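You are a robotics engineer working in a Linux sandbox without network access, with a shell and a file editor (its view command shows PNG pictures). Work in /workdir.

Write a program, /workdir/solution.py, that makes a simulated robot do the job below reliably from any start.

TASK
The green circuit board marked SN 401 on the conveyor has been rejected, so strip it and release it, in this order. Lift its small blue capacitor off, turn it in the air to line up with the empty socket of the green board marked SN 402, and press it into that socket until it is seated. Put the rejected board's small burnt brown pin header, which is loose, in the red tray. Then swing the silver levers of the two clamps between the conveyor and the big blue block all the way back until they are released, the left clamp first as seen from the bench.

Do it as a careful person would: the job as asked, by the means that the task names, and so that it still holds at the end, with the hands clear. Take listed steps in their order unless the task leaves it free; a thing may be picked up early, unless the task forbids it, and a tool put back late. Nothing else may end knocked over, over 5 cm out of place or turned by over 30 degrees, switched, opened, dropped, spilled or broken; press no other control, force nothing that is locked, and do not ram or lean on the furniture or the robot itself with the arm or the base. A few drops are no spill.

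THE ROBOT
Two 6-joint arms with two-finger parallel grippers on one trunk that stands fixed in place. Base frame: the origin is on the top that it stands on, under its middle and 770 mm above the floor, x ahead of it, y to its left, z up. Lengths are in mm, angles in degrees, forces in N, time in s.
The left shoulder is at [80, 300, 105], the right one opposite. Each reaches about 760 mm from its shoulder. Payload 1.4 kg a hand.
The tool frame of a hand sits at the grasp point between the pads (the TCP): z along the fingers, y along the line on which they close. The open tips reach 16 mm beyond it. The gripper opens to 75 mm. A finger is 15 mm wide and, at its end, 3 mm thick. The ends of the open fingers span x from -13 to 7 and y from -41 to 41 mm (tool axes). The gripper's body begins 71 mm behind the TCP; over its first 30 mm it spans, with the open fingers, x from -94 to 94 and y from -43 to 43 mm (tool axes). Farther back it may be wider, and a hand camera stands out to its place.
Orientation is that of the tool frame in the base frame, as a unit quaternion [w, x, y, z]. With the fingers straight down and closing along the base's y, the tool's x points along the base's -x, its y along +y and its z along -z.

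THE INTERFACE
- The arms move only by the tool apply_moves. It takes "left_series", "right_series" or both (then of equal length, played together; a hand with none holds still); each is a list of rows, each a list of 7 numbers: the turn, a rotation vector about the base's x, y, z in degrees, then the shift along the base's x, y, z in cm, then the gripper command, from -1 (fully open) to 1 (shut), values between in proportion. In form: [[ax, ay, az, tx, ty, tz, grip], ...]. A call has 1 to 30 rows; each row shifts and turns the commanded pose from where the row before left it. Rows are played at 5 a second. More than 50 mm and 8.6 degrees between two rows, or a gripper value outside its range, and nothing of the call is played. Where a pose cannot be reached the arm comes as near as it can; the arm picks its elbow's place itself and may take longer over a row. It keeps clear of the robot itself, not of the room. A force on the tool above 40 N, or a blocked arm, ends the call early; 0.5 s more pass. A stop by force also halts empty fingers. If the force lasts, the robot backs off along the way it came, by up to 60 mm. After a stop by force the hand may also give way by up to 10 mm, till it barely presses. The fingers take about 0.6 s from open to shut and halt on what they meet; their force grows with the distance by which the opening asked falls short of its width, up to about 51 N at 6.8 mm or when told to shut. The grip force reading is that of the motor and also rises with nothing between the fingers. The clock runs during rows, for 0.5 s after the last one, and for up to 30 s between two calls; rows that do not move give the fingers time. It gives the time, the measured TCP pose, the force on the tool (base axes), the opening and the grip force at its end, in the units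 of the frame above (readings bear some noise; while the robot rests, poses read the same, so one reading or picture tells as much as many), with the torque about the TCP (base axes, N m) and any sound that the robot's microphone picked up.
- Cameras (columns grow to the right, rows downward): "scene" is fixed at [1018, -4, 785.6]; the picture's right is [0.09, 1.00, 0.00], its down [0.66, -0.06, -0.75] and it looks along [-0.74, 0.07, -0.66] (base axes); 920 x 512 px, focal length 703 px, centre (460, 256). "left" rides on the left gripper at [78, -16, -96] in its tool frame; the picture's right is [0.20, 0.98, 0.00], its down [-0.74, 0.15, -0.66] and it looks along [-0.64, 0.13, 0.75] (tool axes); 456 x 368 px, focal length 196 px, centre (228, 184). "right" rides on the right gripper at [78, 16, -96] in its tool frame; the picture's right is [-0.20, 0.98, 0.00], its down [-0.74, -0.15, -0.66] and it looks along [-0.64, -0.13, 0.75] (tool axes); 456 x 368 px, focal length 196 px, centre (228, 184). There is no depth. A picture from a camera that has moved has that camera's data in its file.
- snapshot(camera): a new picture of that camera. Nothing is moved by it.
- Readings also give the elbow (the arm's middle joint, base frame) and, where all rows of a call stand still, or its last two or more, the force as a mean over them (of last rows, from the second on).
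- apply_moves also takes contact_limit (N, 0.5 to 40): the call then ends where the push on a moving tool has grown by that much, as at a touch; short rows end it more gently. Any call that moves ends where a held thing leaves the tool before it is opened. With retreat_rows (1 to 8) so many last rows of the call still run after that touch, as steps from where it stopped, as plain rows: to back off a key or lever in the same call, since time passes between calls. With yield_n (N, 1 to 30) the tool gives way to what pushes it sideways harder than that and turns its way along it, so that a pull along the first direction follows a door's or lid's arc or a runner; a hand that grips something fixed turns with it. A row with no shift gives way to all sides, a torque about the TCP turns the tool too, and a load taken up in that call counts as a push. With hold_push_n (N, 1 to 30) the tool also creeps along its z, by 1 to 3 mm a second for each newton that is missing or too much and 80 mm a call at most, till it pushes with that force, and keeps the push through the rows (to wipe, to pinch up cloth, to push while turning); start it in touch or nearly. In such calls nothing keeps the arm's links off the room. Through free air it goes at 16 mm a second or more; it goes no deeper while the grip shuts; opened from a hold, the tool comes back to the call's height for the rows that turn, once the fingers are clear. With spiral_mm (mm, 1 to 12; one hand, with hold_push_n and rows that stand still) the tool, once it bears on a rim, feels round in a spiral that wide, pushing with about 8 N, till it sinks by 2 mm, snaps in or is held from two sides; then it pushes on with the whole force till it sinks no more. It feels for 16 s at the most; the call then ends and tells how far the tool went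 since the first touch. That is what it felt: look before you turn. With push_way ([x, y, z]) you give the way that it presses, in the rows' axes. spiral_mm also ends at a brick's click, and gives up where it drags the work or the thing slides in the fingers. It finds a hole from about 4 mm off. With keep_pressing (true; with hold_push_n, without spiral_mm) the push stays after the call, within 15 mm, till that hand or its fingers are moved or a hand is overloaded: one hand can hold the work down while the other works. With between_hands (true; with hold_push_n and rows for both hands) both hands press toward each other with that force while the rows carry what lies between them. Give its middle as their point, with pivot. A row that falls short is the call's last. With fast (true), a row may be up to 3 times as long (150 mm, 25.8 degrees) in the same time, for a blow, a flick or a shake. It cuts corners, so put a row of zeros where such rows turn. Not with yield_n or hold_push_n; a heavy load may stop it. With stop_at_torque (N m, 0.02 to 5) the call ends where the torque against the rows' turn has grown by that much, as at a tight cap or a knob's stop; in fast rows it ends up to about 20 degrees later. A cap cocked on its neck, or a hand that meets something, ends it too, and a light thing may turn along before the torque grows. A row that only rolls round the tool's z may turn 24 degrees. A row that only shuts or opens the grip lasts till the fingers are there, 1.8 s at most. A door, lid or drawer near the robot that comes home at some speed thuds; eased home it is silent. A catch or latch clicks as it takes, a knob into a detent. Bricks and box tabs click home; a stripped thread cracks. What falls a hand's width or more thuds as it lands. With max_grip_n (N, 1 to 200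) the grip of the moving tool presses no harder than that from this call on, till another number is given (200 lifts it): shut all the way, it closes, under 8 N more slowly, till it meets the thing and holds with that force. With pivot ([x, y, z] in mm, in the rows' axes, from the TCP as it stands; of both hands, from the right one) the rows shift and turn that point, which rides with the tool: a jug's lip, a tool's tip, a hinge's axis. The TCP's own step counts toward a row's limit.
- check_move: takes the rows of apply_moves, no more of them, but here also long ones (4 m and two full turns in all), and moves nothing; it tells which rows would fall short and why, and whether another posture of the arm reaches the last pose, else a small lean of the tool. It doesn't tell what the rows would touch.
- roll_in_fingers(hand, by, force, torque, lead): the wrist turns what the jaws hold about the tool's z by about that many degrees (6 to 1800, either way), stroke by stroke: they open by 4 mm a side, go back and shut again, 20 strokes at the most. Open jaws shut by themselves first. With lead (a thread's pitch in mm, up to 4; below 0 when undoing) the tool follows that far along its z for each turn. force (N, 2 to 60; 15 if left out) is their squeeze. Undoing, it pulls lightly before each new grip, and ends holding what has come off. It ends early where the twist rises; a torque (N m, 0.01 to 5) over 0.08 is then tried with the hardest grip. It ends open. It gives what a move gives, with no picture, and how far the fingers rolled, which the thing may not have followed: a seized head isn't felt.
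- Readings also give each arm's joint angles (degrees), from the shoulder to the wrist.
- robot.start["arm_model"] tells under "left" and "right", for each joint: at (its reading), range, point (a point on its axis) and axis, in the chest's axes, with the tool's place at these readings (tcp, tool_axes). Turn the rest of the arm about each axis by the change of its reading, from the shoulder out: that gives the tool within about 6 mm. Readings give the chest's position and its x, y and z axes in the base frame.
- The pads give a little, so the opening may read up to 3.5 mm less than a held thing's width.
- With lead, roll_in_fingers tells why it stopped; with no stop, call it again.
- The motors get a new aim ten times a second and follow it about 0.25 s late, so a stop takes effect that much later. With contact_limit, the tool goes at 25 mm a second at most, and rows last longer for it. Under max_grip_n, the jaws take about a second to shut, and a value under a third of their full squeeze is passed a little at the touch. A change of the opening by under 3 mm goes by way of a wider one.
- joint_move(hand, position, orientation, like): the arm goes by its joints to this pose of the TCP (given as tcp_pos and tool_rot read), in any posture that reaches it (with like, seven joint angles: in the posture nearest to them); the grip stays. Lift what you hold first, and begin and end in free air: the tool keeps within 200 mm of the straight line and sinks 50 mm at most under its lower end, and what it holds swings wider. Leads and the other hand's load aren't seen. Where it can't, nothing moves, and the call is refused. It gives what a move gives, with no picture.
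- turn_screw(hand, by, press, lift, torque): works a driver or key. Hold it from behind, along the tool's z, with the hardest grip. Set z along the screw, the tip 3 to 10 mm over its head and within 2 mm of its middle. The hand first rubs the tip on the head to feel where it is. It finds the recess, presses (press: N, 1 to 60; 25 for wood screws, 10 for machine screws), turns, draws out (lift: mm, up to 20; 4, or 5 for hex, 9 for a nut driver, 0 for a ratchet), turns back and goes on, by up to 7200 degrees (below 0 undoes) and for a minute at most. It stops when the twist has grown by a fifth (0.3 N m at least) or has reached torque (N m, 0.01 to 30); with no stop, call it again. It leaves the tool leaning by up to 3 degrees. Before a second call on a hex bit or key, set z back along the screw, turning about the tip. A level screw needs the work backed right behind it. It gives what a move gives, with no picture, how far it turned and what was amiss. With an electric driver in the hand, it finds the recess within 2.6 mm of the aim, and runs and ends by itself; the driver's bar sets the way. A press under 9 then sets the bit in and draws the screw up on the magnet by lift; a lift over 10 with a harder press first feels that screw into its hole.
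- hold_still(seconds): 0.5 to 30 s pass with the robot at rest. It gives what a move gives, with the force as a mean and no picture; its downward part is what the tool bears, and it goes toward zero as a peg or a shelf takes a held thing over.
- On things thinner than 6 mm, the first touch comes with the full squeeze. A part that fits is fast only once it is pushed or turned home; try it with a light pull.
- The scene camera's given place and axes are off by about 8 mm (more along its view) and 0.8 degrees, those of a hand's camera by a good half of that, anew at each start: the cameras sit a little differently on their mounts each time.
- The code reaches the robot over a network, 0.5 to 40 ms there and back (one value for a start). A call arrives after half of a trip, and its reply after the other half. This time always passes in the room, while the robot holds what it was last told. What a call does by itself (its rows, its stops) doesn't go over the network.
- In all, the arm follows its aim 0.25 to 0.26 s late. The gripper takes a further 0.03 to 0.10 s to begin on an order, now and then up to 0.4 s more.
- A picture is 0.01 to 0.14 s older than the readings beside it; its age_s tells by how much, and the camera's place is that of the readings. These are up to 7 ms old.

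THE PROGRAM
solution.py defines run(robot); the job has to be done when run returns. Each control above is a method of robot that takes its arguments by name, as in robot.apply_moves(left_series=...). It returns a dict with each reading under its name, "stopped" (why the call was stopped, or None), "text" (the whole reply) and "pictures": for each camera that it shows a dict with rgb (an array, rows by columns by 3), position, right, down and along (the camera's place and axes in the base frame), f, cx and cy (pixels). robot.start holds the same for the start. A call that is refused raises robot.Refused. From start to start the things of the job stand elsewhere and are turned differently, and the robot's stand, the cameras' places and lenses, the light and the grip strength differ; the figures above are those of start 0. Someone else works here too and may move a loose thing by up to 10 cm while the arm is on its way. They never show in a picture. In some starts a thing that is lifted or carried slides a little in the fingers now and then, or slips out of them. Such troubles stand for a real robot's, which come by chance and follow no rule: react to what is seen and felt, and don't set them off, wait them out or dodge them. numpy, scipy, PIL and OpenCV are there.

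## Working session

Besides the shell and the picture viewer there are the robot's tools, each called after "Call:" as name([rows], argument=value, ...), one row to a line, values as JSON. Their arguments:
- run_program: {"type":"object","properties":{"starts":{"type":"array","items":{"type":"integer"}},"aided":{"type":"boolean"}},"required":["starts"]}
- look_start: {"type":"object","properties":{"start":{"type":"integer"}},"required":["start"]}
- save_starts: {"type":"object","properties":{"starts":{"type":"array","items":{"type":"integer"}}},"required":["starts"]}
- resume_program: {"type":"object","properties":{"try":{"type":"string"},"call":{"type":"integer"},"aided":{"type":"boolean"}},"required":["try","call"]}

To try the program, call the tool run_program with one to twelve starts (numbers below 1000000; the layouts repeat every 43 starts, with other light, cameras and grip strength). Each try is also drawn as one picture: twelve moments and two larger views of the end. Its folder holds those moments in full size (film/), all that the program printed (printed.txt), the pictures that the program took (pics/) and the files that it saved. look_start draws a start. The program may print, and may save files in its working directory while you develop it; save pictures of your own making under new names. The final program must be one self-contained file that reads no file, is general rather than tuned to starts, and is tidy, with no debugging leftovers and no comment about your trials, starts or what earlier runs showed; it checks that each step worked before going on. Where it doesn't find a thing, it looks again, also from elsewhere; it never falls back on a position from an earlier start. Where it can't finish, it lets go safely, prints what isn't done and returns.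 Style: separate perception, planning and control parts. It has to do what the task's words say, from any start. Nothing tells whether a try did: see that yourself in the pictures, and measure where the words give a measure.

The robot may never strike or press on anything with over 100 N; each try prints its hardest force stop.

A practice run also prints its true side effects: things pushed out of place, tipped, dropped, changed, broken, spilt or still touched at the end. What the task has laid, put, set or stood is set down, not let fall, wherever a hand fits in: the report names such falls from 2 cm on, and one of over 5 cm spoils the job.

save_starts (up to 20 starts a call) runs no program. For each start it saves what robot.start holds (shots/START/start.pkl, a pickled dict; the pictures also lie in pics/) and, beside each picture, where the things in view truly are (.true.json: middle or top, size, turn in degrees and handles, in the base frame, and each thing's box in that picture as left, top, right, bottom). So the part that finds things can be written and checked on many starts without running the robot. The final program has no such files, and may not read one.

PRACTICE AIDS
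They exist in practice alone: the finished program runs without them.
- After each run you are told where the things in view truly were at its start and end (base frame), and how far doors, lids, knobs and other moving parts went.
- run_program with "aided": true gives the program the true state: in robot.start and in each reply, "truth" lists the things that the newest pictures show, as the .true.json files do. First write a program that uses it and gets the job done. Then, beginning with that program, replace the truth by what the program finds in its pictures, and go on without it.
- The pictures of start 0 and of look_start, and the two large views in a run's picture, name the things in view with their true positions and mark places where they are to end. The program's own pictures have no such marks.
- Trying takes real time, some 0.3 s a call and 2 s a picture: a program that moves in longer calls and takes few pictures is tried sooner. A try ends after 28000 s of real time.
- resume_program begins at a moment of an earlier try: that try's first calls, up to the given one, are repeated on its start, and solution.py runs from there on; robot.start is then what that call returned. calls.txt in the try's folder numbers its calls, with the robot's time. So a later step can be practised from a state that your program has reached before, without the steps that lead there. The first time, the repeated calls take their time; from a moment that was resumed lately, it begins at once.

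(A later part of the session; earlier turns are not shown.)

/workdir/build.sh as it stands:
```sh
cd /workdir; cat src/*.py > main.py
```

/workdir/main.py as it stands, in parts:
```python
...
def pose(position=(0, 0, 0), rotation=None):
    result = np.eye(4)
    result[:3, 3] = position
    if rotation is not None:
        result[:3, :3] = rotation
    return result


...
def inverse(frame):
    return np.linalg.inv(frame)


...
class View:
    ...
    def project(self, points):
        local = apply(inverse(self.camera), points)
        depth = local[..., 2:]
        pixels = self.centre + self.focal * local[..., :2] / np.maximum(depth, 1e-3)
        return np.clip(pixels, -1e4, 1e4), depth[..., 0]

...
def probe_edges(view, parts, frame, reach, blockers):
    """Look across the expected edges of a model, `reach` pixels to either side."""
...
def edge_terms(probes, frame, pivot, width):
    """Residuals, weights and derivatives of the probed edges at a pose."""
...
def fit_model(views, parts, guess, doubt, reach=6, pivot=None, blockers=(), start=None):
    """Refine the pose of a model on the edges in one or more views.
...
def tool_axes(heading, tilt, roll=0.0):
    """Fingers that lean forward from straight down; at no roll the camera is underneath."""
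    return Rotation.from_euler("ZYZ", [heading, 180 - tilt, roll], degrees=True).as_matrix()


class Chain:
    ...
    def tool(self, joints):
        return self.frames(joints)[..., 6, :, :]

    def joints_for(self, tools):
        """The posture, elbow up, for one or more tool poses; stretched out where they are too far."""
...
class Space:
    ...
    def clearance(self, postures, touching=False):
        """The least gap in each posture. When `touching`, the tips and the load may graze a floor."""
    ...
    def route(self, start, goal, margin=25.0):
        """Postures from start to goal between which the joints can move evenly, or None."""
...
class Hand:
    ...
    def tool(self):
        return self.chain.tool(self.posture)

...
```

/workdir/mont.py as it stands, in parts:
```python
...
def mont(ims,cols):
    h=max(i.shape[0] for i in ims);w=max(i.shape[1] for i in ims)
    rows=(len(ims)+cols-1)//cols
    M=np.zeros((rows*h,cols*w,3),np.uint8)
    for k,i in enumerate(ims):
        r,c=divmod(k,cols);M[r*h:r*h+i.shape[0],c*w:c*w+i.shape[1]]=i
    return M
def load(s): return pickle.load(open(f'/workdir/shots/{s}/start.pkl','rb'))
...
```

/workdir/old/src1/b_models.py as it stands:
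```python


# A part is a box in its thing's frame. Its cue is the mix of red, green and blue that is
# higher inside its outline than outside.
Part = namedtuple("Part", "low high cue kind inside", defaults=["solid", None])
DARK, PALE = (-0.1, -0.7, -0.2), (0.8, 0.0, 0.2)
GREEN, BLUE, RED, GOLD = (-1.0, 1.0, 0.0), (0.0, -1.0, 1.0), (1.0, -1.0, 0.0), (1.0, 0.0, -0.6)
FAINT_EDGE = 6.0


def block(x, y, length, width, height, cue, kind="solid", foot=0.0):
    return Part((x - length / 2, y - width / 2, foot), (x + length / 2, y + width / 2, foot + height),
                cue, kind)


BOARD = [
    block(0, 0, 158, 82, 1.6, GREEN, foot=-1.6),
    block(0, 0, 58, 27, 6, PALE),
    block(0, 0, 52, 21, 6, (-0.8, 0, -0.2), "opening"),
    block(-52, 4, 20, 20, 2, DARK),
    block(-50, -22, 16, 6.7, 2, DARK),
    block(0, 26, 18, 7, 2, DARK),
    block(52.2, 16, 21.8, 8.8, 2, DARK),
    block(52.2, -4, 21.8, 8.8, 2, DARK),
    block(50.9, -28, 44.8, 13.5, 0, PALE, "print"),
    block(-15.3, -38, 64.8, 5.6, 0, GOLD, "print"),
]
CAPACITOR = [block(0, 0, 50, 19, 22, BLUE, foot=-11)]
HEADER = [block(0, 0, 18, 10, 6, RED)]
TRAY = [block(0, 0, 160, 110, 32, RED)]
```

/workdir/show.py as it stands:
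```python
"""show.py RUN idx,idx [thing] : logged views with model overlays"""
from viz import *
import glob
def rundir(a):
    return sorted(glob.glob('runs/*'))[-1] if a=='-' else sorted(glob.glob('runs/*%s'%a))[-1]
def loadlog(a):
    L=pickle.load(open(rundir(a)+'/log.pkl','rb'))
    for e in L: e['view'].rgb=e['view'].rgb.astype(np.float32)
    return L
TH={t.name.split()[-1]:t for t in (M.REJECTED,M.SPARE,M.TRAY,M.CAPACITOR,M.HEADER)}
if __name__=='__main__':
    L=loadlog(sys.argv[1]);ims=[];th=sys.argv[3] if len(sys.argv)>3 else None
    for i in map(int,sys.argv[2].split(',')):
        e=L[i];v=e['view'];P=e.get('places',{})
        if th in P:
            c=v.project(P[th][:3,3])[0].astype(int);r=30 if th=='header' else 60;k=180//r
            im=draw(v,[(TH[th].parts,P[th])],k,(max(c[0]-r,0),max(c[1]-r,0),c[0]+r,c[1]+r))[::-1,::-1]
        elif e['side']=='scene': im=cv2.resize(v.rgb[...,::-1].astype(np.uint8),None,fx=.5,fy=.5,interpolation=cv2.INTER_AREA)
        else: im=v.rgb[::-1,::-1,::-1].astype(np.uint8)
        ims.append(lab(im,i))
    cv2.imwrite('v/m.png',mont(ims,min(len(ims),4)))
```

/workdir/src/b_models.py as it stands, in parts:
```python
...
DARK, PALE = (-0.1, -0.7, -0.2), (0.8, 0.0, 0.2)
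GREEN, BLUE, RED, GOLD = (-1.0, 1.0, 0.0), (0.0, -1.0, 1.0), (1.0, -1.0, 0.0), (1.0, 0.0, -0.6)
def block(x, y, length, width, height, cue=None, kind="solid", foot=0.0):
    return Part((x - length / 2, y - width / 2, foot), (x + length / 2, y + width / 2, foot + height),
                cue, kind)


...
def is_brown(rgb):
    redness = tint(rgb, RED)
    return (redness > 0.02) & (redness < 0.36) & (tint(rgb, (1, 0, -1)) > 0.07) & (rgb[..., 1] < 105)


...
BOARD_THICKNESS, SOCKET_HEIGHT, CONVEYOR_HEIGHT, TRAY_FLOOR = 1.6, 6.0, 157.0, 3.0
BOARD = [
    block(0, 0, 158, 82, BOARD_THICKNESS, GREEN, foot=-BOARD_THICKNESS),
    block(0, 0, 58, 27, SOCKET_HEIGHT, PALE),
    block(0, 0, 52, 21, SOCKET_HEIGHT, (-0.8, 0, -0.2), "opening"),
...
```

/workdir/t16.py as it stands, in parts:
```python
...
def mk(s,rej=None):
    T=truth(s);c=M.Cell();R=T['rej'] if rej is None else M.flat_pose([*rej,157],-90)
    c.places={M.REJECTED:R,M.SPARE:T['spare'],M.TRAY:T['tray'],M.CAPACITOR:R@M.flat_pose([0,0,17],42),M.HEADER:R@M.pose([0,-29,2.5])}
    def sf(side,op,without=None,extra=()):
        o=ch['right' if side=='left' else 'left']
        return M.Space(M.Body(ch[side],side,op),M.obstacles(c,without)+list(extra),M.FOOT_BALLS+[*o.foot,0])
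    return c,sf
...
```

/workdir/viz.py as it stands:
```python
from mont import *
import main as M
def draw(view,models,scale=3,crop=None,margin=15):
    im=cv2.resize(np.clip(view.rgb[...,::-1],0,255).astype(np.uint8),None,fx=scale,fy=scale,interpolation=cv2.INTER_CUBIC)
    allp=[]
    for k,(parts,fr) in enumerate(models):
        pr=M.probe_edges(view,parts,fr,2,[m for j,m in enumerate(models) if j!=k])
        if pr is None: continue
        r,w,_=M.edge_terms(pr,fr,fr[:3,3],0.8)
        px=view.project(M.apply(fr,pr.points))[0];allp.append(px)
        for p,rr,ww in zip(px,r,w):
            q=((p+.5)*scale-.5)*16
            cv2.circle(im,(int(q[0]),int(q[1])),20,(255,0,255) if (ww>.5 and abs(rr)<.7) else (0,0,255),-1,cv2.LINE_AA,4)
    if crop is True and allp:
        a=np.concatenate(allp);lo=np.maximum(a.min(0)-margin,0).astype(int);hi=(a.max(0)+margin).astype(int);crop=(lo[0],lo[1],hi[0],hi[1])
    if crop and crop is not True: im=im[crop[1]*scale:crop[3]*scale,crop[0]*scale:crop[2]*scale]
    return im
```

View /workdir/v/m.png

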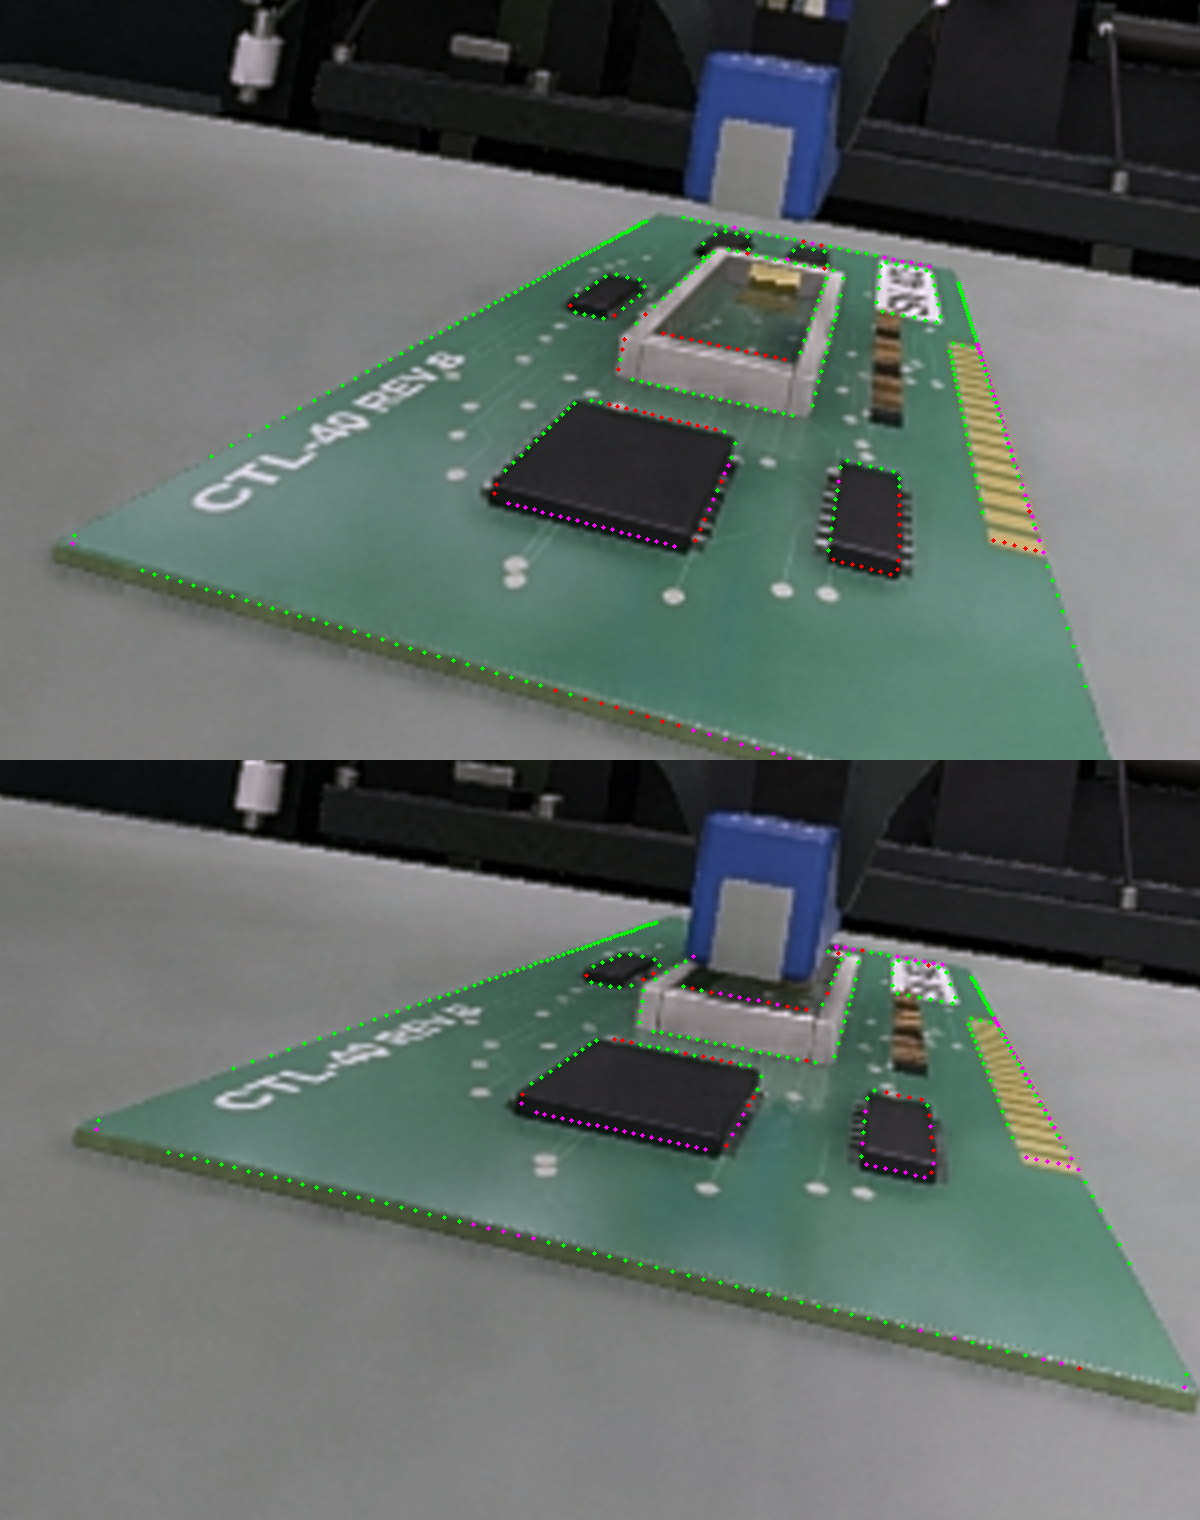

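```bash
cd /workdir; export OMP_NUM_THREADS=1; cat t16.py truth.py; timeout 500 python t16.py 2>&1 | cut -c1-170 | head -50
```

```text
from truth import *
import time,sys
np.set_printoptions(precision=0,suppress=True,linewidth=170)
st=load(0);ch={h:M.Chain(st['arm_model'][h],np.array(st['chest position'])) for h in('left','right')}
def mk(s,rej=None):
    T=truth(s);c=M.Cell();R=T['rej'] if rej is None else M.flat_pose([*rej,157],-90)
    c.places={M.REJECTED:R,M.SPARE:T['spare'],M.TRAY:T['tray'],M.CAPACITOR:R@M.flat_pose([0,0,17],42),M.HEADER:R@M.pose([0,-29,2.5])}
    def sf(side,op,without=None,extra=()):
        o=ch['right' if side=='left' else 'left']
        return M.Space(M.Body(ch[side],side,op),M.obstacles(c,without)+list(extra),M.FOOT_BALLS+[*o.foot,0])
    return c,sf
def desc(p):
    if not p: return 'none'
    m,side,g=p[0];return f"{side[0]} w{g.width:.0f} t{np.degrees(np.arccos(-g.tool[2,2])):.0f} m{m:.2f}"
if __name__=='__main__':
  for s in range(43):
    if 'spare' not in truth(s): continue
    c,sf=mk(s);line=f'{s} {c.places[M.REJECTED][:2,3]}'
    for th in (M.CAPACITOR,M.HEADER):
        t=time.time();p=M.plan_picks(sf,ch,th,c);line+=' | '+desc(p)
        if not p:
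            p=M.plan_picks(sf,ch,th,c,False);line+=' > '+desc(p)
            if p:
                stp=M.plan_stopover(sf,p[0][1],th,M.inverse(p[0][2].tool),p[0][2].width,c)
                if stp is None: line+=' NO STOP'
                else: c.places[th]=stp;line+=f' stop {stp[:2,3]} {M.wrap(M.yaw_of(stp)-M.yaw_of(c.places[M.SPARE]),180):.0f} '+desc(M.plan_picks(sf,ch,th,c))
        line+=' %.1fs'%(time.time()-t);c.places[M.CAPACITOR]=c.places[M.SPARE]@M.SEAT
    print(line)
import json,pickle
from viz import *
def truth(s):
    T={}
    for k in [k for k in range(60) if k%43==s%43]:
        for c in ['scene','left','right']:
            for t in json.load(open(f'/workdir/shots/{k}/pics/000_{c}.true.json'))['things']:
                T.setdefault(t['name'],t)
    c=T['blue capacitor']['centre'];o=dict(rej=M.flat_pose([c[0],c[1],157],-90),tray=M.flat_pose([*T['reject tray']['centre'][:2],0],T['reject tray']['yaw']))
    if 'board SN 402 socket' in T: t=T['board SN 402 socket'];o['spare']=M.flat_pose([*t['top'][:2],1.6],t['yaw'])
    return o
0 [524. 124.] | l w18 t36 m0.87 0.1s | l w18 t30 m0.92 0.3s
1 [574.  24.] | l w18 t50 m0.75 0.1s | l w18 t46 m0.78 0.1s
2 [574. 124.] | l w18 t46 m0.78 0.1s | l w18 t36 m0.87 0.1s
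3 [524.  74.] | l w18 t38 m0.85 0.1s | l w18 t42 m0.82 0.4s
4 [574.  74.] | l w18 t48 m0.77 0.1s | l w18 t40 m0.83 0.3s
5 [524.  74.] | l w18 t38 m0.85 0.1s | l w18 t32 m0.90 0.4s
6 [574.  24.] | l w18 t50 m0.75 0.1s | l w18 t46 m0.78 0.3s
7 [524.  74.] | l w18 t38 m0.85 0.1s | l w18 t32 m0.90 0.4s
8 [524.  74.] | l w18 t38 m0.85 0.1s | l w18 t32 m0.90 0.2s
9 [524.  74.] | l w18 t38 m0.85 0.1s | l w18 t32 m0.90 0.4s
10 [524. 124.] | l w18 t36 m0.69 0.1s | l w18 t30 m0.92 0.4s
11 [574.  24.] | l w18 t50 m0.33 0.1s | l w18 t46 m0.78 0.2s
12 [574.  74.] | l w18 t48 m0.77 0.1s | l w18 t40 m0.83 0.1s
13 [524.  24.] | l w18 t42 m0.82 0.1s | l w18 t38 m0.85 0.4s
14 [574.  74.] | l w18 t48 m0.77 0.1s | l w18 t40 m0.83 0.2s
15 [574.  74.] | none > l w18 t48 m0.77 stop [220. 140.] 0 r w18 t20 m1.00 1.2s | l w18 t40 m0.83 0.2s
16 [574.  74.] | l w18 t46 m0.27 0.0s | l w18 t40 m0.83 0.2s
17 [574. 124.] | l w18 t46 m0.78 0.1s | l w18 t36 m0.87 0.1s
18 [524.  74.] | l w18 t38 m0.85 0.1s | l w18 t32 m0.90 0.2s
19 [524.  74.] | l w18 t38 m0.85 0.0s | l w18 t32 m0.90 0.2s
20 [574.  24.] | l w18 t50 m0.48 0.1s | l w18 t46 m0.78 0.2s
21 [524. 124.] | l w18 t36 m0.65 0.1s | l w18 t30 m0.92 0.2s
22 [524.  74.] | l w18 t38 m0.85 0.0s | l w18 t32 m0.90 0.2s
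23 [524.  24.] | l w18 t42 m0.82 0.0s | r w18 t46 m0.78 0.3s
25 [524.  74.] | l w18 t38 m0.85 0.0s | l w18 t32 m0.90 0.2s
26 [524. 124.] | l w18 t36 m0.87 0.1s | l w18 t30 m0.92 0.2s
27 [524.  74.] | none > l w18 t38 m0.85 stop [220. 140.] 0 r w18 t20 m1.00 0.6s | l w18 t32 m0.90 0.2s
28 [524.  74.] | l w18 t38 m0.85 0.0s | r w18 t54 m0.68 0.4s
29 [574.  74.] | l w18 t48 m0.77 0.0s | l w18 t40 m0.83 0.2s
30 [574.  74.] | l w18 t48 m0.77 0.0s | r w18 t60 m0.46 0.4s
31 [524.  74.] | none > l w18 t38 m0.85 stop [185. 140.] 0 r w18 t16 m0.97 0.7s | l w18 t32 m0.90 0.2s
33 [574.  24.] | l w18 t50 m0.75 0.0s | r w18 t52 m0.72 0.2s
34 [524.  74.] | l w18 t38 m0.85 0.0s | l w18 t32 m0.90 0.2s
35 [574. -76.] | none > r w48 t46 m0.53 stop [150. 105.] 0 l w18 t20 m1.00 0.7s | r w18 t40 m0.83 0.2s
36 [524.  74.] | l w18 t38 m0.85 0.1s | l w18 t32 m0.90 0.2s
37 [524.  74.] | l w18 t38 m0.85 0.1s | l w18 t32 m0.90 0.1s
38 [524.  74.] | r w48 t50 m0.46 0.1s | l w18 t32 m0.90 0.2s
39 [574.  24.] | l w18 t50 m0.75 0.0s | l w18 t46 m0.78 0.1s
40 [524. 124.] | l w18 t36 m0.87 0.0s | l w18 t30 m0.92 0.2s
41 [524.  74.] | l w18 t38 m0.85 0.0s | l w18 t32 m0.90 0.2s
42 [524.  74.] | l w18 t38 m0.85 0.1s | l w18 t32 m0.90 0.2s
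```

```bash
cd /workdir; export OMP_NUM_THREADS=1; python - <<'E'
import json
for t in json.load(open('shots/1/pics/000_scene.true.json'))['things']:
    if any(k in t['name'] for k in ('capac','socket','burnt','tray','circuit')): print({k:v for k,v in t.items() if k!='box'})
E
python - <<'E'
import re
p='/workdir/src/b_models.py';s=open(p).read()
s=s.replace('block(0, 0, 158, 82, BOARD_THICKNESS, GREEN, foot=-BOARD_THICKNESS)','block(0, 0, 158, 82, BOARD_THICKNESS, GREEN, "print", -BOARD_THICKNESS)')
open(p,'w').write(s)
E
sh build.sh
cat > ba2.py <<'E'
from show import *
import sys
V=[]
for run in sys.argv[1:]:
    for e in loadlog(run):
        if e['side']=='scene' or 'places' not in e: continue
        v=e['view'];P=e['places'];tool=v.camera@M.inverse(e['mount'])
        bl=[(TH[k].parts,P[k]) for k in ('capacitor','header') if k in P]
        if e['load']: bl.append((TH[e['load'][0].split()[-1]].parts,tool@e['load'][1]))
        for k in ('401','402'):
            if np.linalg.norm(P[k][:3,3]-v.camera[:3,3])<260:
                f=M.fit_model([v],M.BOARD,P[k],[4,4,3,1.5,1.5,1.5],6,tool[:3,3],bl)
                if f.support>.55 and f.count>150: V.append([v,f.pose,bl,k])
parts=[p._replace(low=np.array(p.low,float),high=np.array(p.high,float)) for p in M.BOARD]
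keys=[(i,b,a) for i,p in enumerate(parts) for b in(0,1) for a in (0,1,2) if a<2 or (b==1 and p.kind!='print')]
p0=np.array([parts[i][b][a] for i,b,a in keys])
for it in range(6):
    H=np.zeros((len(keys),)*2);g=np.zeros(len(keys));sup=[]
    for x in V:
        v,fr,bl,k=x;f=M.fit_model([v],parts,fr,[4,4,3,1.5,1.5,1.5],2,None,bl);fr=x[1]=f.pose;sup.append(f.support)
        w_=1.5 if it<3 else 1.0
        pr=M.probe_edges(v,parts,fr,4,bl);r,w,J=M.edge_terms(pr,fr,fr[:3,3],w_)
        A=np.array([((pr.part==i)&(abs(pr.points[:,a]-parts[i][b][a])<1e-6))*(J[:,:3]@fr[:3,a]) for i,b,a in keys]).T
        JW=J.T*w;S=np.linalg.solve(JW@J,np.c_[JW@A,JW@r]);A2=A-J@S[:,:-1];r2=r-J@S[:,-1]
        H+=(A2.T*w)@A2;g+=(A2.T*w)@r2
    cur=np.array([parts[i][b][a] for i,b,a in keys]);pw=np.array([3000. if i==0 and a==0 else 300 if i in(0,) else 10 for i,b,a in keys])
    d=np.linalg.solve(H+np.diag(pw),g-pw*(cur-p0))
    for (i,b,a),dd in zip(keys,d): parts[i][b][a]+=dd
    print(len(V),np.round([np.mean(sup),np.min(sup)],3),np.abs(d).max().round(2))
for p in parts: print(((p.low+p.high)/2)[:2].round(2),(p.high-p.low).round(2),p.kind)
E
python ba2.py 019_start0 021_start1
```

```text
{'name': 'blue capacitor', 'centre': [574.0, 24.0, 174.0], 'size': [50.0, 19.0, 22.0], 'yaw': -48.0, 'tilt': 0, 'foot_top_z': [163.0, 185.0]}
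{'name': 'board SN 402 socket', 'top': [282.0, 171.0, 2.0], 'size': [52.0, 21.0], 'yaw': -5.0}
{'name': 'burnt pin header', 'centre': [545.0, 24.0, 162.0], 'size': [18.0, 10.0, 11.0], 'yaw': -90.0, 'tilt': 0, 'foot_top_z': [157.0, 168.0]}
{'name': 'reject tray', 'centre': [248.0, -269.0, 16.0], 'size': [160.0, 110.0, 32.0], 'yaw': -136.0, 'tilt': 0, 'foot_top_z': [0.0, 32.0]}
{'name': 'circuit board', 'centre': [282.0, 171.0, 4.0], 'size': [158.0, 82.0, 8.0], 'yaw': -5.0, 'tilt': 0, 'foot_top_z': [0.0, 8.0]}
{'name': 'circuit board', 'centre': [574.0, 24.0, 159.0], 'size': [158.0, 82.0, 8.0], 'yaw': -90.0, 'tilt': 0, 'foot_top_z': [155.0, 163.0]}
35 [0.838 0.725] 0.49
35 [0.85  0.741] 0.34
35 [0.851 0.769] 0.03
35 [0.851 0.774] 0.21
35 [0.854 0.75 ] 0.35
35 [0.852 0.738] 0.35
[0.   0.07] [158.02  81.72   1.6 ] print
[ 0.19 -0.3 ] [57.54 26.7   6.18] solid
[0. 0.] [52. 21.  6.] opening
[-51.86   3.77] [19.76 19.8   2.14] solid
[-49.95 -22.28] [15.82  6.88  1.99] solid
[ 0.13 25.81] [17.74  6.66  2.19] solid
[52.07 15.66] [21.67  8.85  2.11] solid
[52.03 -4.37] [21.69  8.8   2.05] solid
[ 50.58 -28.17] [45.02 13.78  0.  ] print
[-15.4  -38.07] [64.92  5.32  0.  ] print
```

```bash
cd /workdir; export OMP_NUM_THREADS=1; python - <<'E'
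p='/workdir/src/b_models.py';s=open(p).read()
a=s.index('    block(0, 0, 58, 27, SOCKET_HEIGHT, PALE),');b=s.index(']\nREJECTED')
s=s[:a]+'''    block(0, 0, 57.7, 26.8, SOCKET_HEIGHT, PALE),
    block(0, 0, 52, 21, SOCKET_HEIGHT, (-0.8, 0, -0.2), "opening"),
    block(-52, 4, 19.8, 19.8, 2.1, DARK),
    block(-50, -22, 15.8, 6.8, 2.1, DARK),
    block(0, 26, 17.8, 6.8, 2.1, DARK),
    block(52, 16, 21.8, 8.8, 2.1, DARK),
    block(52, -4, 21.8, 8.8, 2.1, DARK),
    block(50.5, -28, 45, 13.8, 0, PALE, "print"),
    block(-15.5, -37.9, 65, 5.4, 0, GOLD, "print"),
'''+s[b:]
open(p,'w').write(s)
E
sh build.sh; grep -n "header" runs/019_start0/events.txt | cut -c1-120
cat > t21.py <<'E'
from show import *
ims=[]
def tr(e,name):
    return [t for t in e['truth'] or [] if t['name']==name]
for run,idx in (('019_start0',(5,6,7,16,17,18,19,20,21,25)),('021_start1',(5,6))):
  L=loadlog(run)
  for i in idx:
    e=L[i];v=e['view'];P=e['places']
    H=P['401']@M.pose([0,-29,2.5]) if i!=25 else P['header']
    c=v.project(H[:3,3])[0].astype(int);r=24;k=6
    crop=lambda a:cv2.resize(a[max(c[1]-r,0):c[1]+r,max(c[0]-r,0):c[0]+r],(2*r*k,2*r*k),interpolation=cv2.INTER_NEAREST)[::-1,::-1]
    m=M.is_brown(cv2.GaussianBlur(v.rgb,(0,0),.7)).astype(np.uint8)*255
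    ims.append(lab(np.vstack([crop(v.rgb[...,::-1].clip(0,255).astype(np.uint8)),cv2.resize(crop(np.dstack([m]*3))[48:-48],(288,192))]),i))
cv2.imwrite('v/m.png',mont(ims,6))
E
python t21.py
```

```text
53: 91.0  locate header
56: 95.7   observe header v15 [514.1 124.3 159.4]/90.7
57: 95.7  pick l header w18 t32
59: 99.2   observe header v16 [515.7 125.3 159.1]/93.9
61:101.3   observe header v17 [513.2 125.7 159.8]/109.7
62:103.8   TROUBLE the burnt pin header is not where it was
63:103.8  locate header
66:105.9   observe header v18 NOT SEEN
69:108.9   observe header v19 [520.6 118.  156.4]/101.5
70:108.9  pick l header w18 t34
72:114.4   observe header v20 [516.3 121.8 159.1]/97.0
74:116.5   observe header v21 [516.1 123.6 159.6]/93.8
82:135.3  locate header
84:138.4   observe header v24 [ 206.7 -158.3    5.6]/-33.5Traceback (most recent call last):
  File "/workdir/t21.py", line 13, in <module>
    ims.append(lab(np.vstack([crop(v.rgb[...,::-1].clip(0,255).astype(np.uint8)),cv2.resize(crop(np.dstack([m]*3))[48:-48],(288,192))]),i))
                              ~~~~^^^^^^^^^^^^^^^^^^^^^^^^^^^^^^^^^^^^^^^^^^^^^^
  File "/workdir/t21.py", line 11, in <lambda>
    crop=lambda a:cv2.resize(a[max(c[1]-r,0):c[1]+r,max(c[0]-r,0):c[0]+r],(2*r*k,2*r*k),interpolation=cv2.INTER_NEAREST)[::-1,::-1]
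                  ~~~~~~~~~~^^^^^^^^^^^^^^^^^^^^^^^^^^^^^^^^^^^^^^^^^^^^^^^^^^^^^^^^^^^^^^^^^^^^^^^^^^^^^^^^^^^^^^^^^^^^
cv2.error: OpenCV(4.12.0) /io/opencv/modules/imgproc/src/resize.cpp:4208: error: (-215:Assertion failed) !ssize.empty() in function 'resize'
```

View /workdir/v/m.png

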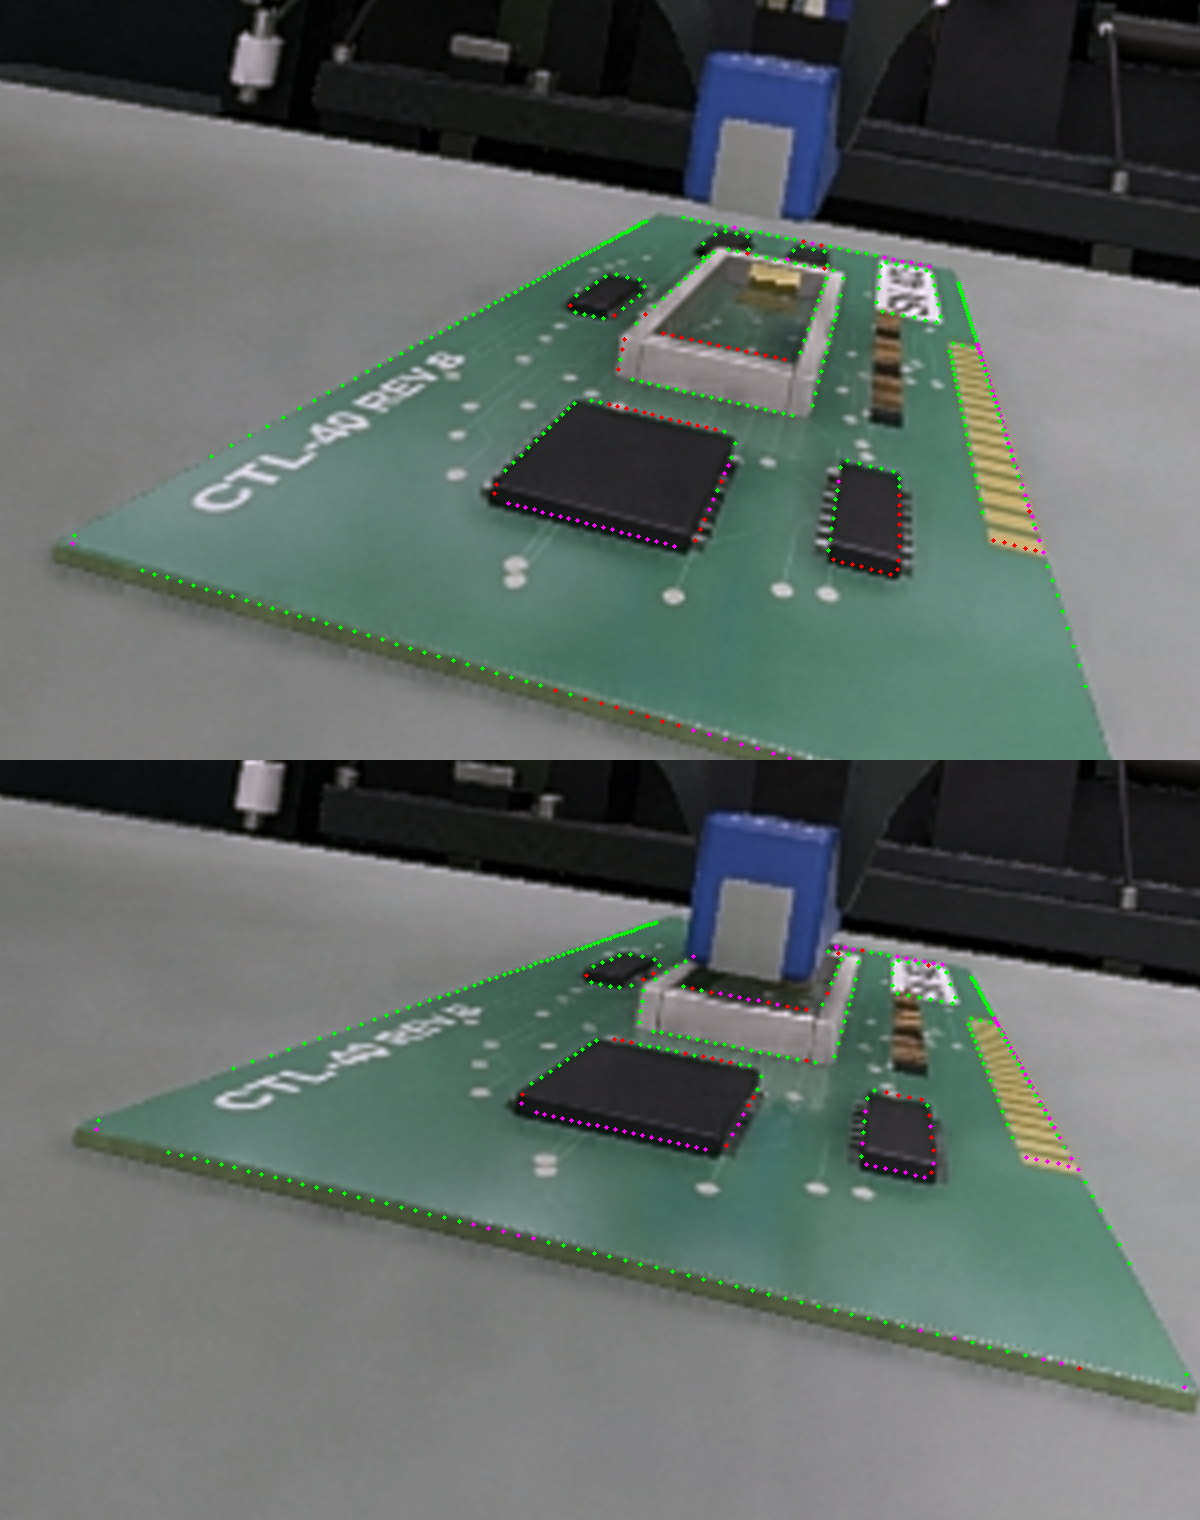

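```bash
cd /workdir; export OMP_NUM_THREADS=1; sed -i 's/(5,6,7,16,17,18,19,20,21,25)/(4,6,15,16,17,18,19,20,21,24)/; s/i!=25/i!=24/' t21.py; python t21.py && echo ok
```

```text
ok
```

View /workdir/v/m.png

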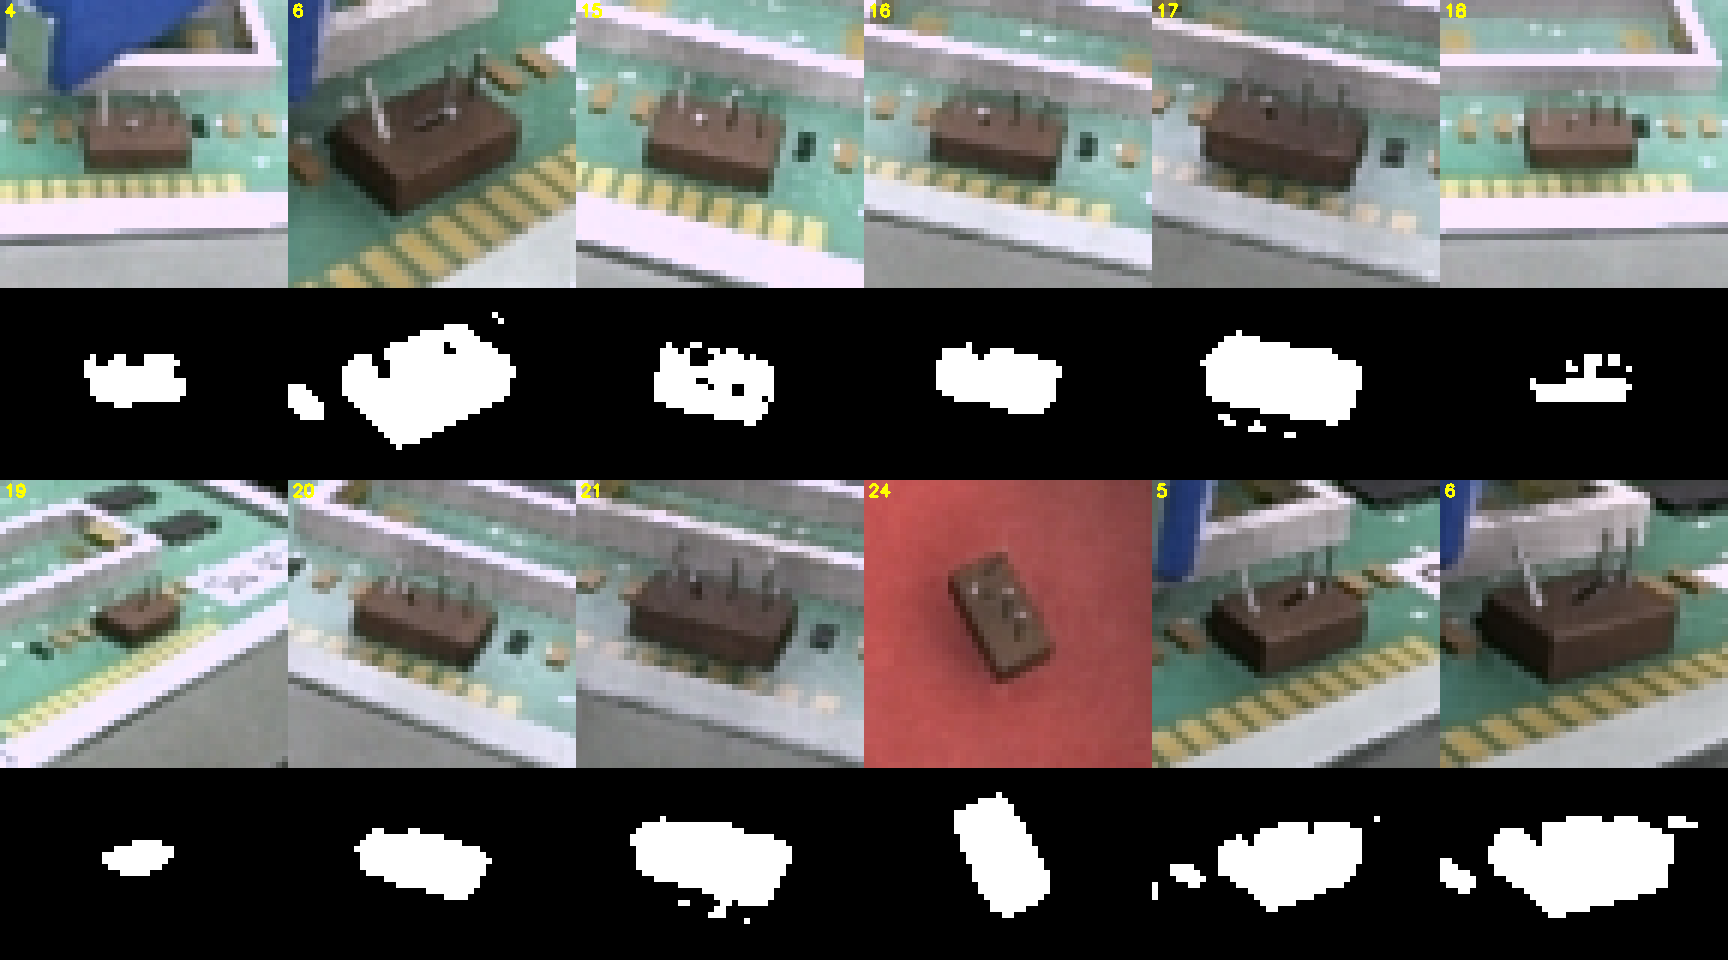

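```bash
cd /workdir; export OMP_NUM_THREADS=1; cat > ed.py <<'E'
"""rep(file, old, new): exact unique replacement in src"""
import glob
def rep(f,a,b):
    p=glob.glob('/workdir/src/%s_*.py'%f)[0];s=open(p).read()
    assert s.count(a)==1,(f,s.count(a),a[:60])
    open(p,'w').write(s.replace(a,b))
def between(f,a,b,new):
    p=glob.glob('/workdir/src/%s_*.py'%f)[0];s=open(p).read()
    assert s.count(a)==1,(f,s.count(a),a[:60])
    i=s.index(a);j=s.index(b,i+1) if b else len(s)
    open(p,'w').write(s[:i]+new+s[j:])
E
cat > t22.py <<'E'
from t16 import *
c,sf=mk(1);sp=sf('left',75);rest=np.array([65.,-20,85,70,0,0])
print(sp.chain.limits.T, sp.chain.tool(rest)[:3,3],sp.clearance(rest))
for x,y,h in ((200,140,-60),(260,200,-20),(170,60,-80),(230,330,20)):
    t=M.pose([x,y,90],M.tool_axes(h,-5));q=sp.chain.joints_for(t)
    print(q,sp.clearance(q),sp.clearance(np.linspace(rest,q,10)),np.array(sp.route(rest,q))[1:-1])
E
python t22.py
```

```text
[[-173.  -88.   15.  -74.  -88. -118.]
 [ 148.  118.  161.  102.   88.  118.]] [185. 569. 259.] [38.]
[-51.   2.  98.  85.  -1.   9.] [45.] [38. 38. 39. 25. 41. 42. 43. 43. 44. 45.] [[ 22. -14.  89.  65. -16.  19.]
 [ 22. -14.  89.  65. -16.  19.]]
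[-25.   4.  96.  85.   0.  -5.] [46.] [38. 39. 39. 24.  4. 40. 43. 44. 45. 46.] [[ 31. -29.  93.  74. -14. -31.]
 [ 31. -29.  93.  74. -14. -31.]]
[-68.  13.  86.  86.  -1.  12.] [49.] [38. 39. 40. 31. 43. 44. 45. 46. 48. 49.] []
[ 12.  -7. 106.  86.   1.  -7.] [42.] [ 38.  38.  39.  20.  -1. -19.  -6.  11.  28.  42.] [[ 18. -18.  87.  87.  -6. -19.]
 [ 18. -18.  87.  87.  -6. -19.]]
```

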